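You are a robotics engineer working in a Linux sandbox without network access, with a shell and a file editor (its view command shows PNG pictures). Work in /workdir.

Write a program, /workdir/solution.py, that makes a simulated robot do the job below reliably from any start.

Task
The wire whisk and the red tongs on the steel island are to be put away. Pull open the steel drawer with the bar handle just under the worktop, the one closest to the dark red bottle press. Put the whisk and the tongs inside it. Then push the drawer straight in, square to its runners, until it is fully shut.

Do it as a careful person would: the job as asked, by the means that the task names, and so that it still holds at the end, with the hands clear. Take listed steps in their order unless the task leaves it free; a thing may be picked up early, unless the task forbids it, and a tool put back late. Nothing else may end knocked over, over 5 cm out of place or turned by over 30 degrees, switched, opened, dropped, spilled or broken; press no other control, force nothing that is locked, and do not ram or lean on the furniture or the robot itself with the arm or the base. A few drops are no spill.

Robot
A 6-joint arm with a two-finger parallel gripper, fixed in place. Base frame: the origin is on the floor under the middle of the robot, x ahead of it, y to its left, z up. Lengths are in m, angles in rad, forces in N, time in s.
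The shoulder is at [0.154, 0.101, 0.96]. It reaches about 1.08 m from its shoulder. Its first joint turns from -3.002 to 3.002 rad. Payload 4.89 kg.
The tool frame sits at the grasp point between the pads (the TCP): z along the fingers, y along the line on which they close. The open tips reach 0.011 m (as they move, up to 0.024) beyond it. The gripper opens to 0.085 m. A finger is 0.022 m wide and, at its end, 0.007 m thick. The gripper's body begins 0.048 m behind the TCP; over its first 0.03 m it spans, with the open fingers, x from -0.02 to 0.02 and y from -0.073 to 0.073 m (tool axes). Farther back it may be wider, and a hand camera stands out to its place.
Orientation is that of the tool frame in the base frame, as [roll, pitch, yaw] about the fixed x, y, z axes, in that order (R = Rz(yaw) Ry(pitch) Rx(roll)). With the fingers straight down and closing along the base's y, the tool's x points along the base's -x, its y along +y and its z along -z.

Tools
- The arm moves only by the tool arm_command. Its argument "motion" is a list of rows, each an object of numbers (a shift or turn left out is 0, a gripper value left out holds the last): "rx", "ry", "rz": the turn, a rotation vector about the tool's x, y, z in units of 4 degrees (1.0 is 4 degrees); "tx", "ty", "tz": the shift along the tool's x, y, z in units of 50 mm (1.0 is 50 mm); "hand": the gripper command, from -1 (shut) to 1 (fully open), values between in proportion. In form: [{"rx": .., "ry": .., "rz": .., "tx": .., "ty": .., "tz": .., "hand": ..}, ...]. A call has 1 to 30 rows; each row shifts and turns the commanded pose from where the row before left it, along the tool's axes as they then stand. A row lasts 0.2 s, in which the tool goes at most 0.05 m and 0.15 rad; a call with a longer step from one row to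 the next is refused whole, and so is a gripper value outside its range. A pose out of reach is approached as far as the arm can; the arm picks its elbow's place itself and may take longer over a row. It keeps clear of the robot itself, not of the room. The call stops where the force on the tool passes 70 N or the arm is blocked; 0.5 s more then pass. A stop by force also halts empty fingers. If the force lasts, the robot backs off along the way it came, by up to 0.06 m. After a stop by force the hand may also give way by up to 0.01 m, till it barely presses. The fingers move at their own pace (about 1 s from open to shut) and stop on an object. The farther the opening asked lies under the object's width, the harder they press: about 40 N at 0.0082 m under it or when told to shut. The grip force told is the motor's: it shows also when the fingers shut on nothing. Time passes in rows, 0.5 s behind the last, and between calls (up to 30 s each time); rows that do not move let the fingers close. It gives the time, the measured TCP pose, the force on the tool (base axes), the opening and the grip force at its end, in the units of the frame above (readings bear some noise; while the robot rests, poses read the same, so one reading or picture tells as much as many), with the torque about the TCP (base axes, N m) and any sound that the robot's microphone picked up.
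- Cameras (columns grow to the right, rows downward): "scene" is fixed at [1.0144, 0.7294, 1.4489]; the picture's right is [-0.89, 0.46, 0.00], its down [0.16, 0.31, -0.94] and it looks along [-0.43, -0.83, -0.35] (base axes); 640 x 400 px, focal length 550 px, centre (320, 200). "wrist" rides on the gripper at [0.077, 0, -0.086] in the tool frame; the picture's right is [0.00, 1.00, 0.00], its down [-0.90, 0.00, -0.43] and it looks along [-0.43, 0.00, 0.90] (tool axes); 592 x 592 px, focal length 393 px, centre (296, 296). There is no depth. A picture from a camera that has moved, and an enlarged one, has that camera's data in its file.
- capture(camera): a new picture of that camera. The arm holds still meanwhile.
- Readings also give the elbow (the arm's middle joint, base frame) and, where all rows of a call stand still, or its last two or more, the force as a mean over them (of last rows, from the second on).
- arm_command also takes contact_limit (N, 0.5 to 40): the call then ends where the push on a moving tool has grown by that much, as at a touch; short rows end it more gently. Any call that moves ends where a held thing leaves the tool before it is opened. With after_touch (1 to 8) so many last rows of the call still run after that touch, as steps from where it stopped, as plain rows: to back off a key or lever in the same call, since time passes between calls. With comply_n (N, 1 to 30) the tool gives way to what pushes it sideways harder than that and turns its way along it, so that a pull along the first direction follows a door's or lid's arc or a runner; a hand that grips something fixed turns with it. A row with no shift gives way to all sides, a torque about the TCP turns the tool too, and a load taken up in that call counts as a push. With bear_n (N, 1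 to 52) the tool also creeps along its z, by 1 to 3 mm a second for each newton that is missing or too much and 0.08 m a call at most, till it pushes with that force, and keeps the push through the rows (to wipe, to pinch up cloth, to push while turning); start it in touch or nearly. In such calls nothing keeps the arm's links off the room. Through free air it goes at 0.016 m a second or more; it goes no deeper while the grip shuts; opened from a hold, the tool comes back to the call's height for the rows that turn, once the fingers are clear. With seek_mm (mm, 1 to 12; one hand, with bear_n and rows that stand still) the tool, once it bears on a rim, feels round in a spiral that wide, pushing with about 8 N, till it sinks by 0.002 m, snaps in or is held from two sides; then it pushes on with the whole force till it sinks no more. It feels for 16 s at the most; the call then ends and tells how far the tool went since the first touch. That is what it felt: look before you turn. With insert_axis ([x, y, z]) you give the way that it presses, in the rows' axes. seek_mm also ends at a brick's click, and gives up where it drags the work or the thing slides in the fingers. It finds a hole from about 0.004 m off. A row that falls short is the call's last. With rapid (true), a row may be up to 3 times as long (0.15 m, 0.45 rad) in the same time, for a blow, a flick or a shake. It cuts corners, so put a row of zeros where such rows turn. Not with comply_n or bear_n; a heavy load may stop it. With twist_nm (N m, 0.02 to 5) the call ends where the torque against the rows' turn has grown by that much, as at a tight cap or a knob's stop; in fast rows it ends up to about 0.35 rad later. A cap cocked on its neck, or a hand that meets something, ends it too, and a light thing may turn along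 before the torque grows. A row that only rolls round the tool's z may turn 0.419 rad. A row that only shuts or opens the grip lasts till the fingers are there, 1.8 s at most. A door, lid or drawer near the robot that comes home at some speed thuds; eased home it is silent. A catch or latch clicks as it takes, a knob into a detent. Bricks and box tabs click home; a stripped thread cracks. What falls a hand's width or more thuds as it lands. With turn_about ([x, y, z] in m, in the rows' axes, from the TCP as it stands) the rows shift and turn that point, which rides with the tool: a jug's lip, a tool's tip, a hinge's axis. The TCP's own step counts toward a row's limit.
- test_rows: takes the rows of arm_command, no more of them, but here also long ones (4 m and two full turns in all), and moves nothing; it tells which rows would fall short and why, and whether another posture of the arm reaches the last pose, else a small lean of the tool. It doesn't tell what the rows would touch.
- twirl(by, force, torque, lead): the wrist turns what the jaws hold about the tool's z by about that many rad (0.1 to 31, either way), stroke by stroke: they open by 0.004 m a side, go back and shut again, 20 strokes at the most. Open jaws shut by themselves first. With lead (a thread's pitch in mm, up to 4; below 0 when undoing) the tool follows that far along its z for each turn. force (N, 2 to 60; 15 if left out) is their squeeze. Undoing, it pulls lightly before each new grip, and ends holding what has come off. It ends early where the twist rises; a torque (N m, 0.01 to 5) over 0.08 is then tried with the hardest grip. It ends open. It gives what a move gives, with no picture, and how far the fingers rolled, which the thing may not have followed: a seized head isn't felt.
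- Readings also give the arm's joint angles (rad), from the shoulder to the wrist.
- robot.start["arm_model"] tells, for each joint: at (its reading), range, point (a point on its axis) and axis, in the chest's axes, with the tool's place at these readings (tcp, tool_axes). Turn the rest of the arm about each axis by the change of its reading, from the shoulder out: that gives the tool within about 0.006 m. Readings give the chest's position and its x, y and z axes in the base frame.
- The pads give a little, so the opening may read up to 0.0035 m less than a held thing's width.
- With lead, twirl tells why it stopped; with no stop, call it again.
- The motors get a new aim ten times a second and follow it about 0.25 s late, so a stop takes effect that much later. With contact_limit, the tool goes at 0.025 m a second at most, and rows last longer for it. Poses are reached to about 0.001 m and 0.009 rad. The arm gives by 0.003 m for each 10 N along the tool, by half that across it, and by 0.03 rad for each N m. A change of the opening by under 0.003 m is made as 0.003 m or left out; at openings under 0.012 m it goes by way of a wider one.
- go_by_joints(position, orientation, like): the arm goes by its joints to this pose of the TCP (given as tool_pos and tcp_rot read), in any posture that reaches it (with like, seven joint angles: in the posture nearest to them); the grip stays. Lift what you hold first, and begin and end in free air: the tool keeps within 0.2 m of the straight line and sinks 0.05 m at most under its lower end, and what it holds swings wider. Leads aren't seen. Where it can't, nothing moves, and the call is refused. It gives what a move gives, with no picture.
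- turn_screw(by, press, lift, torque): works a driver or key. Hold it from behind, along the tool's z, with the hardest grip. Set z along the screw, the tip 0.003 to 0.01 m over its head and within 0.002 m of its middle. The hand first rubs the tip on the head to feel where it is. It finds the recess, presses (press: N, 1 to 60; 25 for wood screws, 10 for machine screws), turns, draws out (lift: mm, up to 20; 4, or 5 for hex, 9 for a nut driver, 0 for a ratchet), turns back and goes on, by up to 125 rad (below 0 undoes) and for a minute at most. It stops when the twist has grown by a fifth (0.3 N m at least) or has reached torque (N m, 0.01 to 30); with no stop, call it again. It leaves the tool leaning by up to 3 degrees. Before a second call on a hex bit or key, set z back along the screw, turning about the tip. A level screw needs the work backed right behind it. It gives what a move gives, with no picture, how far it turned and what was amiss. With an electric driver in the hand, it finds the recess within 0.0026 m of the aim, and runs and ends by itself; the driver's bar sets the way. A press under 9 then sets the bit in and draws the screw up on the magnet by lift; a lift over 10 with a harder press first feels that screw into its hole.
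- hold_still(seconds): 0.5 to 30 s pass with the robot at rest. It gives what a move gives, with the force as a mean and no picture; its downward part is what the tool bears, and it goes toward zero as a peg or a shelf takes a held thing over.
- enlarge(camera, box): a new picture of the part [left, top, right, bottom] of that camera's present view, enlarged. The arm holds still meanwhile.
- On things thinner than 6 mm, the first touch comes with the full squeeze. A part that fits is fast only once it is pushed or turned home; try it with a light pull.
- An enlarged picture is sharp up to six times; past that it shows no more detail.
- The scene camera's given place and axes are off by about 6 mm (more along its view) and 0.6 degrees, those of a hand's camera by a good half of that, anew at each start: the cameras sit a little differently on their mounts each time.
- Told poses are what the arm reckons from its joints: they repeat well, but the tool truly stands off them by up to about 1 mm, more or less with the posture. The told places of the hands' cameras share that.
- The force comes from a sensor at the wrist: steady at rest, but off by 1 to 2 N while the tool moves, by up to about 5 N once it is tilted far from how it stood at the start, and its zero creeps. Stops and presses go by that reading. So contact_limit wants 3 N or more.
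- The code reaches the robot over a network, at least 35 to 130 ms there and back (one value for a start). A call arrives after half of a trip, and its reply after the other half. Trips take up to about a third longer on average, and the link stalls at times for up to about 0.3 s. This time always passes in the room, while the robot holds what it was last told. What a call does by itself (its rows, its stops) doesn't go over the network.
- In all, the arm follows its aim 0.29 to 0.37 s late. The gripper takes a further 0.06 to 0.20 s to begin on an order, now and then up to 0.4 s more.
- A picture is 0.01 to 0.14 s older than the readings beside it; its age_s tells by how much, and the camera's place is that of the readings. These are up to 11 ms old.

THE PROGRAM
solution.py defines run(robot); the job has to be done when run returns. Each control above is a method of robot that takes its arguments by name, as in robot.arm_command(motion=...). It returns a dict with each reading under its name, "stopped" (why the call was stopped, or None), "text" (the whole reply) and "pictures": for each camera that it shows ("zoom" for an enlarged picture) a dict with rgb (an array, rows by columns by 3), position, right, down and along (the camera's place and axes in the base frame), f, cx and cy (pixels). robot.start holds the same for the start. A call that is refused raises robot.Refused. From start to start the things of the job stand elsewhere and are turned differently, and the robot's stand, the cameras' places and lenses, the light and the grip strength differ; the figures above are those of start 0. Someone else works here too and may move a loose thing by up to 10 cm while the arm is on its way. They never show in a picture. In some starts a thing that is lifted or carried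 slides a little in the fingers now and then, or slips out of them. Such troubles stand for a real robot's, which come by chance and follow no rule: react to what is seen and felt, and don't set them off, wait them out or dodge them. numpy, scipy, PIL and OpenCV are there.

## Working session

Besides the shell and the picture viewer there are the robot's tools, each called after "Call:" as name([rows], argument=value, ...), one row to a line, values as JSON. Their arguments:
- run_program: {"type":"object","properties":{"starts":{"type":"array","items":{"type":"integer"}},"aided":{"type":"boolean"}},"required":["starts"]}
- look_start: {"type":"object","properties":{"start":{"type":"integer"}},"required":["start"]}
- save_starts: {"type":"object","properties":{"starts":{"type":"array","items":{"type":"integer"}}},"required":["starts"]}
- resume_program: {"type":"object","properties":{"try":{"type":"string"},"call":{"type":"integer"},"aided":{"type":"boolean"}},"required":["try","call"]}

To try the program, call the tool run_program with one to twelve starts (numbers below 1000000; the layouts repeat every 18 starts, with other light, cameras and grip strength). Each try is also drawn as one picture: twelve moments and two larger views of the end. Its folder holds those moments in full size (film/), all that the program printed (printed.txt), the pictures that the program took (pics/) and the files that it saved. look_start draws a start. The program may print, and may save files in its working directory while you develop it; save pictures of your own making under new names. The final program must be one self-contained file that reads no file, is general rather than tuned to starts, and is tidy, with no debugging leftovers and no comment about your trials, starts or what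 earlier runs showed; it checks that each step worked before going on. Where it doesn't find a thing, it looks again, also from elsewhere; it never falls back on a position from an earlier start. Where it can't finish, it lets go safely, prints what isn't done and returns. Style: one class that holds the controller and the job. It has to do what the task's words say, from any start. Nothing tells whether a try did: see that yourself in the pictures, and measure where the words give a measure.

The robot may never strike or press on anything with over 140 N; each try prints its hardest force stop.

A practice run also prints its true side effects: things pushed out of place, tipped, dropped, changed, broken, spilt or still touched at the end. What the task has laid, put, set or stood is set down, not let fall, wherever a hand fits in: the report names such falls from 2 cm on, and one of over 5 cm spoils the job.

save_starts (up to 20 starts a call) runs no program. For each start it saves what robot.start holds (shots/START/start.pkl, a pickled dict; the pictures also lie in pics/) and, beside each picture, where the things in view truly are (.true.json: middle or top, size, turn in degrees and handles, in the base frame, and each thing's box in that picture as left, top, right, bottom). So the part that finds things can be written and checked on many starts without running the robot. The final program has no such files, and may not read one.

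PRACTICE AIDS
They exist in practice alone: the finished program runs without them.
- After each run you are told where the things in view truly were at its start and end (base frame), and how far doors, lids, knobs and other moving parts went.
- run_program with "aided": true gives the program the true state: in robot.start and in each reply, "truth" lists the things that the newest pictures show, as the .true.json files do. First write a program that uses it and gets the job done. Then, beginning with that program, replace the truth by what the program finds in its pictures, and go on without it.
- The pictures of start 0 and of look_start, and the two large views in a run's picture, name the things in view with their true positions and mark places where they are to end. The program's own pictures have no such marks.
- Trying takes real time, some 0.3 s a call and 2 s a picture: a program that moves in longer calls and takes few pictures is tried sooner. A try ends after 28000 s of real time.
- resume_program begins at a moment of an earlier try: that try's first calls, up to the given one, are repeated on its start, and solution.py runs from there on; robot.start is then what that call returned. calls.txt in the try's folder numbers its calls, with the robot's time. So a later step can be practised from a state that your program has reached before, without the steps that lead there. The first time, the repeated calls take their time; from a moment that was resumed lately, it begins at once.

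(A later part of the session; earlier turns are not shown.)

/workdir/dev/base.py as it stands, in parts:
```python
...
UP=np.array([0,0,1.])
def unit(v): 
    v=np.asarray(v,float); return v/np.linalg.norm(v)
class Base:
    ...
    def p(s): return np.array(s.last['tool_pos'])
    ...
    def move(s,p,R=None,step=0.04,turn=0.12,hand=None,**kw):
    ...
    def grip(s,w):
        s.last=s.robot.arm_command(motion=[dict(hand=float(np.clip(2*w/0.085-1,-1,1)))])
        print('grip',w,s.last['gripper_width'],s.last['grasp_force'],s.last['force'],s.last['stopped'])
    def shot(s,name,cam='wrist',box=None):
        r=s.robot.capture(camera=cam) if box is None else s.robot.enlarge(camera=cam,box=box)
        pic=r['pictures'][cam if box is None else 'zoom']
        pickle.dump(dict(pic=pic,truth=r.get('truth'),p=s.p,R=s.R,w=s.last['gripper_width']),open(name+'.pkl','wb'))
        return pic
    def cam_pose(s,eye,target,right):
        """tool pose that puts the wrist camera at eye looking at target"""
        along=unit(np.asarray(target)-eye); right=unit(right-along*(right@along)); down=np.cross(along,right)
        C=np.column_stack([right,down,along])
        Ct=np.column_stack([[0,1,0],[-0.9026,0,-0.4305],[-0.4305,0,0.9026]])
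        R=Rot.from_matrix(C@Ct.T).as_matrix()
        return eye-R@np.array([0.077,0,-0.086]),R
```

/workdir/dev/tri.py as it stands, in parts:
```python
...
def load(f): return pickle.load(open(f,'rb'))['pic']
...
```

View /workdir/pics/s1.png

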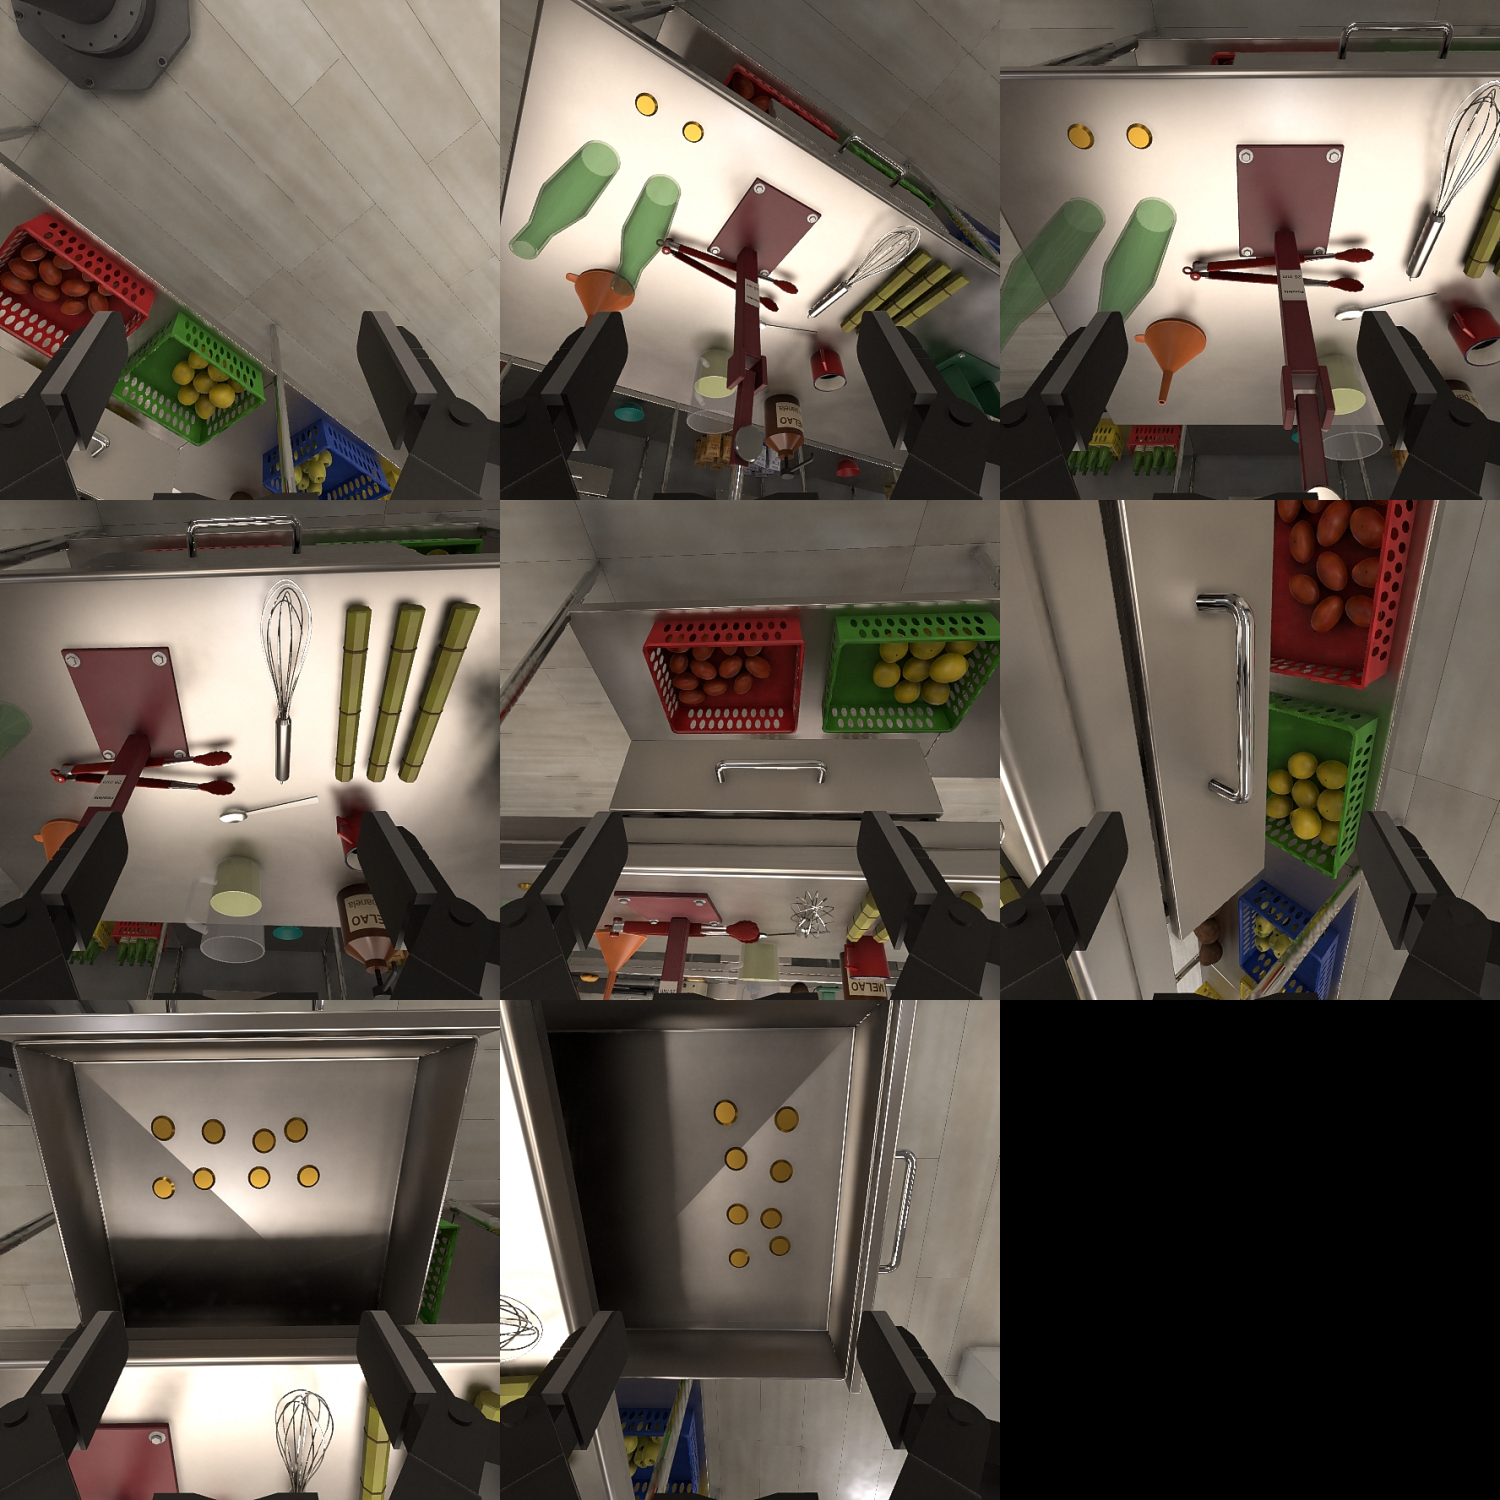

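```bash
cd /workdir && cat > dev/e5.py <<'EOF'
def run(robot):
    b=Base(robot)
    T={t['name']:t for t in robot.start['truth']}
    d=T['crown cap drawer']
    H=np.array(d['handles'][0]); n=unit(d['axis']); u=np.cross(n,UP)
    P=lambda a,o,z: np.array([*(H+a*u+o*n)[:2],z])
    F=np.array([u,n,UP])
    def say(tag):
        print(tag,(F@(b.p-P(0,0,0))).round(4),b.last['gripper_width'],b.last['grasp_force'],(F@b.last['force']).round(1),(F@b.last['ft_torque']).round(3),b.last['stopped'])
    b.move(np.r_[b.p[:2],1.25])
    b.move(*b.cam_pose(P(0.0,0.36,1.02),P(-0.03,0,0.74),u))
    th=np.radians(42); z=-UP*np.cos(th)-n*np.sin(th); x=-u; RH=np.column_stack([x,np.cross(z,x),z])
    b.move(H-0.05*z,RH,hand=-0.2)
    b.move(H-0.003*z,RH,step=0.02,contact_limit=8)
    b.grip(0); shut=b.p.copy(); say('bar')
    b.move(b.p+0.305*n,step=0.02,comply_n=8); opened=b.p.copy(); say('pulled')
    b.grip(0.034)
    b.move(b.p-0.1*z)
    b.move(np.r_[b.p[:2],1.0],hand=1)
    for name,off,dy,s,w,dest in (('whisk',[-0.023,0,0],0,-0.03,0.045,(-0.02,0.045)),('tongs',[-0.126,-0.016,0],0.0,0.10,0.07,(-0.02,0.045))):
        t=T[name]; y=np.radians(t['yaw']); Y=Rot.from_rotvec([0,0,y]).as_matrix()
        o=np.r_[t['centre'][:2],0.9]+Y@off; a=Y[:,0]; g=o+s*a
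        x=a if a@n>0 else -a
        R=np.column_stack([x,np.cross(-UP,x),-UP])
        if name=='tongs': R=R@Rot.from_rotvec([0,np.radians(15),0]).as_matrix()
        b.move(np.r_[b.p[:2],1.0]); b.move(g+0.1*UP,R,hand=2*w/0.085-1); b.shot(name+'_hover'); say('hover')
        b.move(g+0.04*UP); b.move(g+0.01*UP,step=0.02,contact_limit=5); say('touch')
        b.move(b.p+0.005*UP); b.grip(0); say('gripped'); zg=b.p[2]; b.shot(name+'_grip')
        b.move(b.p+0.05*UP,step=0.02); say('lift'); b.last=robot.hold_still(seconds=1.0); say('still'); print(b.last['text']); b.shot(name+'_lift'); b.shot(name+'_lifts','scene')
        S=Rot.from_rotvec([0,0,-np.pi/2]).as_matrix() if (Rot.from_rotvec([0,0,-np.pi/2]).as_matrix()@x)@(-u)>0 else Rot.from_rotvec([0,0,np.pi/2]).as_matrix()
        ang=np.arctan2(np.cross(x,-u)[2],x@-u); S=Rot.from_rotvec([0,0,ang]).as_matrix()
        b.move(P(-0.02,0.1,b.p[2]),step=0.03); b.move(b.p,S@R); say('over')
        if name=='whisk': b.move(P(0,0.075,b.p[2]))
        else: b.move(P(0,0.02,b.p[2]))
        b.move(np.r_[b.p[:2],zg-0.201+0.03]); b.shot(name+'_low'); say('low')
        b.move(b.p-0.04*UP,step=0.02,contact_limit=6); say('down'); print('expected',zg-0.201)
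        b.grip(w); say('open'); b.shot(name+'_set')
        b.move(np.r_[b.p[:2],1.0]); b.shot(name+'_after')
    b.move(*b.cam_pose(P(0.0,0.19,1.15),P(0.0,0.0,0.7),u),hand=1); b.shot('d1')
    b.move(*b.cam_pose(P(0.0,0.35,1.05),P(0.0,0.0,0.7),u)); b.shot('d3')
    b.move(opened-0.12*z,RH,hand=-0.2)
    b.move(opened,RH,step=0.02,contact_limit=8); b.grip(0); say('bar')
    b.move(shut+0.02*n,step=0.02,comply_n=8); say('near')
    b.move(shut-0.01*n,step=0.005,contact_limit=12); say('home'); print(b.last['text'])
    b.grip(0.034); say('open'); b.move(b.p-0.12*z)
EOF
cat dev/base.py dev/e5.py > solution.py; python3 - <<'EOF'
import json
for s in (2,3):
  for t in json.load(open(f'/workdir/shots/{s}/pics/000_scene.true.json'))['things']: print(t)
EOF
cd dev; python3 t3.py | tail -5
```

```text
{'name': 'crown cap drawer', 'centre': [0.55, -0.648, 0.736], 'handles': [[0.55, -0.47, 0.765]], 'moves': 'slides', 'axis': [0.0, 1.0, 0.0], 'now': 0.0, 'shut_open': [0.0, 0.32], 'box': [123, 244, 313, 337]}
{'name': 'whisk', 'centre': [0.59, -0.652, 0.927], 'size': [0.289, 0.056, 0.053], 'yaw': 81.0, 'tilt': 0, 'foot_top_z': [0.9, 0.953], 'handles': [[0.58, -0.731, 0.914]], 'box': [179, 210, 246, 232]}
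{'name': 'tongs', 'centre': [0.496, -0.675, 0.915], 'size': [0.269, 0.045, 0.03], 'yaw': 90.0, 'tilt': 0, 'foot_top_z': [0.9, 0.93], 'handles': [[0.51, -0.707, 0.915]], 'box': [188, 204, 270, 223]}
{'name': 'capper lever', 'centre': [0.4, -0.745, 1.298], 'handles': [[0.4, -0.77, 1.392]], 'moves': 'turns', 'axis': [1.0, 0.0, 0.0], 'pivot': [0.4, -0.715, 1.153], 'now': 100.0, 'shut_open': [100.0, -4.0], 'box': [216, 24, 245, 129]}
{'name': 'glass juice bottle', 'centre': [0.22, -0.68, 1.01], 'size': [0.058, 0.058, 0.22], 'yaw': -180.0, 'tilt': 0, 'foot_top_z': [0.9, 1.12], 'box': [280, 135, 298, 206]}
{'name': 'crown cap drawer', 'centre': [0.812, -0.105, 0.736], 'handles': [[0.686, 0.021, 0.765]], 'moves': 'slides', 'axis': [-0.71, 0.71, 0.0], 'now': 0.0, 'shut_open': [0.0, 0.32], 'box': [189, 230, 310, 309]}
{'name': 'whisk', 'centre': [0.825, -0.057, 0.927], 'size': [0.289, 0.056, 0.053], 'yaw': 143.0, 'tilt': 0, 'foot_top_z': [0.9, 0.953], 'handles': [[0.89, -0.104, 0.914]], 'box': [202, 210, 278, 227]}
{'name': 'tongs', 'centre': [0.792, -0.162, 0.915], 'size': [0.269, 0.045, 0.03], 'yaw': 135.0, 'tilt': 0, 'foot_top_z': [0.9, 0.93], 'handles': [[0.825, -0.175, 0.915]], 'box': [209, 202, 279, 217]}
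press [3.7 1.4 1.  0.1] [1.4 1.4 1.3 0.4]
bar [-0.3 -6.9 -2.8  0.1] [1.7 4.4 4.  0.4]
whisk [1.6 1.  1.  0.7] [1.9 4.  1.3 0.6]
tongs [-1.3 -2.8  1.   0.1] [2.9 5.2 1.3 0.5]
4.184134006500244
```

Call:
run_program(starts=[2], aided=true)

```text
start 2: the program ran to its end; ended at 118 s after 64 calls; force stops 1, the hardest at 70 N; side effects: none; picture: runs/008_start2/film.png
truly, at the start (base frame, m): crown cap drawer middle [0.55, -0.648, 0.736], slid to 0.0 (shut 0.0, open 0.32); whisk middle [0.59, -0.652, 0.927], turned 81.0 degrees; tongs middle [0.496, -0.675, 0.915], turned 90.0 degrees; capper lever middle [0.4, -0.745, 1.298], turned to 100.0 degrees (shut 100.0, open -4.0); glass juice bottle middle [0.22, -0.68, 1.01], turned -180.0 degrees
truly, at the end (base frame, m): crown cap drawer middle [0.55, -0.648, 0.736], slid to -0.0 (shut 0.0, open 0.32); whisk middle [0.59, -0.652, 0.927], turned 81.0 degrees; tongs middle [0.496, -0.675, 0.915], turned 90.0 degrees; sugar cane length middle [0.685, -0.659, 0.912], turned -176.0 degrees; sugar cane length middle [0.735, -0.66, 0.912], turned -178.0 degrees; sugar cane length middle [0.785, -0.66, 0.912], turned -180.0 degrees
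truly, parts that move: crown cap drawer slides from 0 (shut) to 320 (open) mm: 0 at the start, 0 to 304 on the way, -0 at the end; capper lever turns from 100 (shut) to -4 (open) degrees: 100 at the start, 100 to 100 on the way, 100 at the end
on the tool passed its limit at 70 N (the readings are from after the stop); the commanded pose is now the measured one
move [ 0.5517 -0.4505  0.8162] -> [0.5519, -0.4503, 0.8553] rot err 0.0053 stopped in row 1: the force on the tool changed by as much as was asked; the commanded pose now lies on the row's line, as far along as the tool got [0.5, 2.1, 0.7] [-0.867, 0.651, 0.0, 1.436, 1.937, 1.78, -0.85]
down [0.0019 0.0197 0.8553] 0.0 0.1 [0.5 2.1 0.7] [-0.08  0.07  0.02] stopped in row 1: the force on the tool changed by as much as was asked; the commanded pose now lies on the row's line, as far along as the tool got
expected 0.8094999999999999
grip 0.07 0.0624 0.0 [-8.8, 43.4, -13.5] None
open [-0.0012  0.0338  0.8462] 0.0624 0.0 [ -8.8  43.4 -13.5] [-1.39 -0.24  0.43] None
move [ 0.5488 -0.4362  1.    ] -> [0.5514, -0.4553, 1.0095] rot err 0.0241 None [0.5, -0.3, 0.1] [-0.874, 0.534, 0.0, 1.206, 1.583, 1.773, -0.857]
grip 0 0.0115 23.2 [1.7, -2.2, 3.8] None
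bar [-7.000e-04  3.052e-01  7.672e-01] 0.0115 23.2 [ 1.7 -2.2  3.8] [0.08 0.13 0.02] None
near [-7.000e-04  2.260e-02  7.672e-01] 0.0115 22.9 [0.2 4.1 0.9] [ 0.09  0.25 -0.22] None
move [ 0.5498 -0.4784  0.7673] -> [0.5496, -0.4688, 0.7671] rot err 0.0022 stopped in row 7: the force on the tool changed by as much as was asked; the commanded pose now lies on the row's line, as far along as the tool got [3.3, 1.5, 0.7] [-0.796, 0.822, 0.0, 1.88, 3.269, 2.054, -0.948]
home [-4.000e-04  1.200e-03  7.671e-01] 0.0115 21.8 [3.3 1.5 0.7] [ 0.16  0.26 -0.25] stopped in row 7: the force on the tool changed by as much as was asked; the commanded pose now lies on the row's line, as far along as the tool got
time: 114.7
tool_pos: [0.5496, -0.4688, 0.7671]
tcp_rot: [-2.414, -0.005, -3.134]
force: [3.3, 1.5, 0.7]
ft_torque: [0.16, 0.26, -0.25]
gripper_width: 0.0115
grasp_force: 21.8
joint angles: [-0.796, 0.822, 0.0, 1.88, 3.269, 2.054, -0.948]
elbow: [0.2831, -0.2181, 1.2489]
joints allow a turn about the tool's z of: [4.014, -2.094]
chest position: [0.0, -0.0002, 0.96]
chest axes: [[1.0, -0.0001, 0.0], [0.0001, 1.0, 0.0], [0.0, 0.0, 1.0]]
heard: thud
hardest press of base, trunk or arm so far: 81 N
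stops so far: 7, the hardest at 70 N
stopped in row 7: the force on the tool changed by as much as was asked; the commanded pose now lies on the row's line, as far along as the tool got
grip 0.034 0.0344 0.0 [2.6, 0.3, 0.2] None
open [-4.000e-04  1.300e-03  7.671e-01] 0.0344 0.0 [2.6 0.3 0.2] [ 0.01  0.27 -0.24] None
```

```bash
cd /workdir && cut -c1-260 runs/008_start2/printed.txt | head -70
```

```text
grip 0 0.0115 22.7 [2.1, -1.0, 2.5] None
bar [-2.000e-04  1.600e-03  7.673e-01] 0.0115 22.7 [ 2.1 -1.   2.5] [ 0.2   0.35 -0.11] None
pulled [-3.000e-04  3.052e-01  7.672e-01] 0.0115 23.2 [-2.4 -4.4  5.2] [ 0.08  0.35 -0.26] None
grip 0.034 0.0344 0.0 [2.0, -0.4, 0.8] None
move [ 0.5817 -0.7043  1.    ] -> [0.5997, -0.6816, 1.0132] rot err 0.0366 stopped in row 16: the arm was blocked (forearm on something outside); the commanded pose is now the measured one [0.2, -0.6, 0.3] [-1.052, 1.084, 0.0, 0.243, 1.34, 1.583, 0.644]
hover [ 0.0497 -0.2116  1.0132] 0.0451 0.1 [ 0.2 -0.6  0.3] [0.07 0.01 0.  ] stopped in row 16: the arm was blocked (forearm on something outside); the commanded pose is now the measured one
move [ 0.5817 -0.7043  0.94  ] -> [0.6044, -0.6821, 0.9669] rot err 0.0275 stopped in row 2: the arm was blocked (forearm on something outside); the commanded pose is now the measured one [0.5, -0.8, 0.4] [-1.047, 1.026, 0.0, 0.48, 1.541, 1.587, 0.63]
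move [ 0.5817 -0.7043  0.91  ] -> [0.6093, -0.6772, 0.9684] rot err 0.0248 stopped in row 3: the arm was blocked (forearm on something outside); the commanded pose is now the measured one [0.2, -0.6, 0.0] [-1.038, 0.998, 0.0, 0.538, 1.593, 1.588, 0.628]
touch [ 0.0593 -0.2072  0.9684] 0.0451 0.0 [ 0.2 -0.6  0. ] [0.09 0.01 0.01] stopped in row 3: the arm was blocked (forearm on something outside); the commanded pose is now the measured one
grip 0 0.0 18.6 [0.4, -0.4, -0.4] None
gripped [ 0.0593 -0.2072  0.9729] 0.0 18.6 [ 0.4 -0.4 -0.4] [0.06 0.05 0.  ] None
lift [ 0.0593 -0.2063  1.0228] 0.0 18.5 [ 0.6 -0.2 -0.7] [0.04 0.07 0.  ] None
still [ 0.0593 -0.2064  1.023 ] 0.0 18.8 [ 0.6 -0.3 -0.4] [ 0.05  0.07 -0.01] None
time: 39.5
tool_pos: [0.6093, -0.6764, 1.023]
tcp_rot: [3.122, 0.056, 1.475]
force: [0.6, -0.3, -0.4]
mean force: [0.57, -0.35, -0.61]
ft_torque: [0.05, 0.07, -0.01]
gripper_width: 0.0
grasp_force: 18.8
joint angles: [-1.038, 1.031, 0.0, 0.33, 1.419, 1.588, 0.627]
elbow: [0.251, -0.311, 1.178]
chest position: [0.0, -0.0001, 0.96]
chest axes: [[1.0, 0.0, 0.0], [0.0, 1.0, 0.0], [0.0, 0.0, 1.0]]
hardest press of base, trunk or arm so far: 73 N
stops so far: 3
over [-0.0196  0.0989  1.0232] 0.0 18.8 [ 0.4 -0.3  0.3] [0.04 0.05 0.  ] None
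low [2.000e-04 7.550e-02 8.025e-01] 0.0 18.7 [ 0.2 -0.8  0.1] [0.1  0.01 0.02] None
down [2.000e-04 7.570e-02 7.626e-01] 0.0 18.1 [ 0.4 -0.7  0.8] [0.1  0.06 0.02] None
expected 0.7719
grip 0.045 0.0443 0.1 [0.3, -0.6, 0.4] None
open [2.000e-04 7.570e-02 7.626e-01] 0.0443 0.1 [ 0.3 -0.6  0.4] [0.09 0.05 0.02] None
move [ 0.512 -0.701  1.   ] -> [0.5206, -0.6374, 1.014] rot err 0.2768 stopped in row 14: the arm was blocked (forearm on something outside); the commanded pose is now the measured one [0.1, -0.8, 0.0] [-1.134, 0.904, 0.0, 0.545, 1.246, 1.513, 0.157]
hover [-0.0294 -0.1674  1.014 ] 0.0703 0.1 [ 0.1 -0.8  0. ] [0.1  0.   0.02] stopped in row 14: the arm was blocked (forearm on something outside); the commanded pose is now the measured one
move [ 0.512 -0.701  0.94 ] -> [0.5209, -0.6478, 1.0132] rot err 0.0316 stopped in row 3: the arm was blocked (forearm on something outside); the commanded pose is now the measured one [0.1, -0.7, 0.2] [-1.138, 0.911, 0.0, 0.538, 1.276, 1.518, 0.145]
move [ 0.512 -0.701  0.91 ] -> [0.5176, -0.6547, 1.0058] rot err 0.0334 stopped in row 3: the arm was blocked (forearm on something outside); the commanded pose is now the measured one [0.0, -0.7, 0.0] [-1.145, 0.888, 0.0, 0.606, 1.353, 1.52, 0.134]
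touch [-0.0324 -0.1847  1.0058] 0.0703 0.1 [ 0.  -0.7  0. ] [0.11 0.   0.01] stopped in row 3: the arm was blocked (forearm on something outside); the commanded pose is now the measured one
grip 0 0.0 18.5 [0.1, -0.6, -0.7] None
gripped [-0.0324 -0.1849  1.0105] 0.0 18.5 [ 0.1 -0.6 -0.7] [ 0.09  0.01 -0.01] None
lift [-0.0326 -0.1851  1.0603] 0.0 18.8 [ 0.4 -0.5 -0.5] [0.08 0.06 0.02] None
still [-0.0327 -0.185   1.0603] 0.0 18.9 [ 0.5 -0.8 -0.3] [0.1  0.07 0.02] None
time: 73.2
tool_pos: [0.5173, -0.655, 1.0603]
tcp_rot: [3.112, -0.143, 1.859]
force: [0.5, -0.8, -0.3]
mean force: [0.45, -0.68, -0.39]
ft_torque: [0.1, 0.07, 0.02]
gripper_width: 0.0
grasp_force: 18.9
joint angles: [-1.145, 0.929, 0.0, 0.389, 1.18, 1.522, 0.136]
elbow: [0.2072, -0.307, 1.2147]
chest position: [0.0, -0.0001, 0.96]
chest axes: [[1.0, 0.0, 0.0], [0.0, 1.0, 0.0], [0.0, 0.0, 1.0]]
hardest press of base, trunk or arm so far: 81 N
stops so far: 6
over [-0.0197  0.1001  1.0612] 0.0 18.8 [ 0.6 -0.4  0.2] [ 0.03  0.06 -0.01] None
move [ 0.5495 -0.45    0.8395] -> [0.5517, -0.4505, 0.8562] rot err 0.0299 stopped in row 6: the force on the tool passed its limit at 70 N (the readings are from after the stop); the commanded pose is now the measured one [-1.8, 4.4, 2.8] [-0.869, 0.651, 0.0,
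low [0.0017 0.0195 0.8562] 0.0 0.0 [-1.8  4.4  2.8] [-0.24 -0.12 -0.02] stopped in row 6: the force on the tool passed its limit at 70 N (the readings are from after the stop); the commanded pose is now the measured one
move [ 0.5517 -0.4505  0.8162] -> [0.5519, -0.4503, 0.8553] rot err 0.0053 stopped in row 1: the force on the tool changed by as much as was asked; the commanded pose now lies on the row's line, as far along as the tool got [0.5, 2.1, 0.7] [-0.867, 0.651, 0.0,
down [0.0019 0.0197 0.8553] 0.0 0.1 [0.5 2.1 0.7] [-0.08  0.07  0.02] stopped in row 1: the force on the tool changed by as much as was asked; the commanded pose now lies on the row's line, as far along as the tool got
expected 0.8094999999999999
grip 0.07 0.0624 0.0 [-8.8, 43.4, -13.5] None
open [-0.0012  0.0338  0.8462] 0.0624 0.0 [ -8.8  43.4 -13.5] [-1.39 -0.24  0.43] None
move [ 0.5488 -0.4362  1.    ] -> [0.5514, -0.4553, 1.0095] rot err 0.0241 None [0.5, -0.3, 0.1] [-0.874, 0.534, 0.0, 1.206, 1.583, 1.773, -0.857]
grip 0 0.0115 23.2 [1.7, -2.2, 3.8] None
bar [-7.000e-04  3.052e-01  7.672e-01] 0.0115 23.2 [ 1.7 -2.2  3.8] [0.08 0.13 0.02] None
near [-7.000e-04  2.260e-02  7.672e-01] 0.0115 22.9 [0.2 4.1 0.9] [ 0.09  0.25 -0.22] None
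move [ 0.5498 -0.4784  0.7673] -> [0.5496, -0.4688, 0.7671] rot err 0.0022 stopped in row 7: the force on the tool changed by as much as was asked; the commanded pose now lies on the row's line, as far along as the tool got [3.3, 1.5, 0.7] [-0.796, 0.822, 0.0,
home [-4.000e-04  1.200e-03  7.671e-01] 0.0115 21.8 [3.3 1.5 0.7] [ 0.16  0.26 -0.25] stopped in row 7: the force on the tool changed by as much as was asked; the commanded pose now lies on the row's line, as far along as the tool got
```

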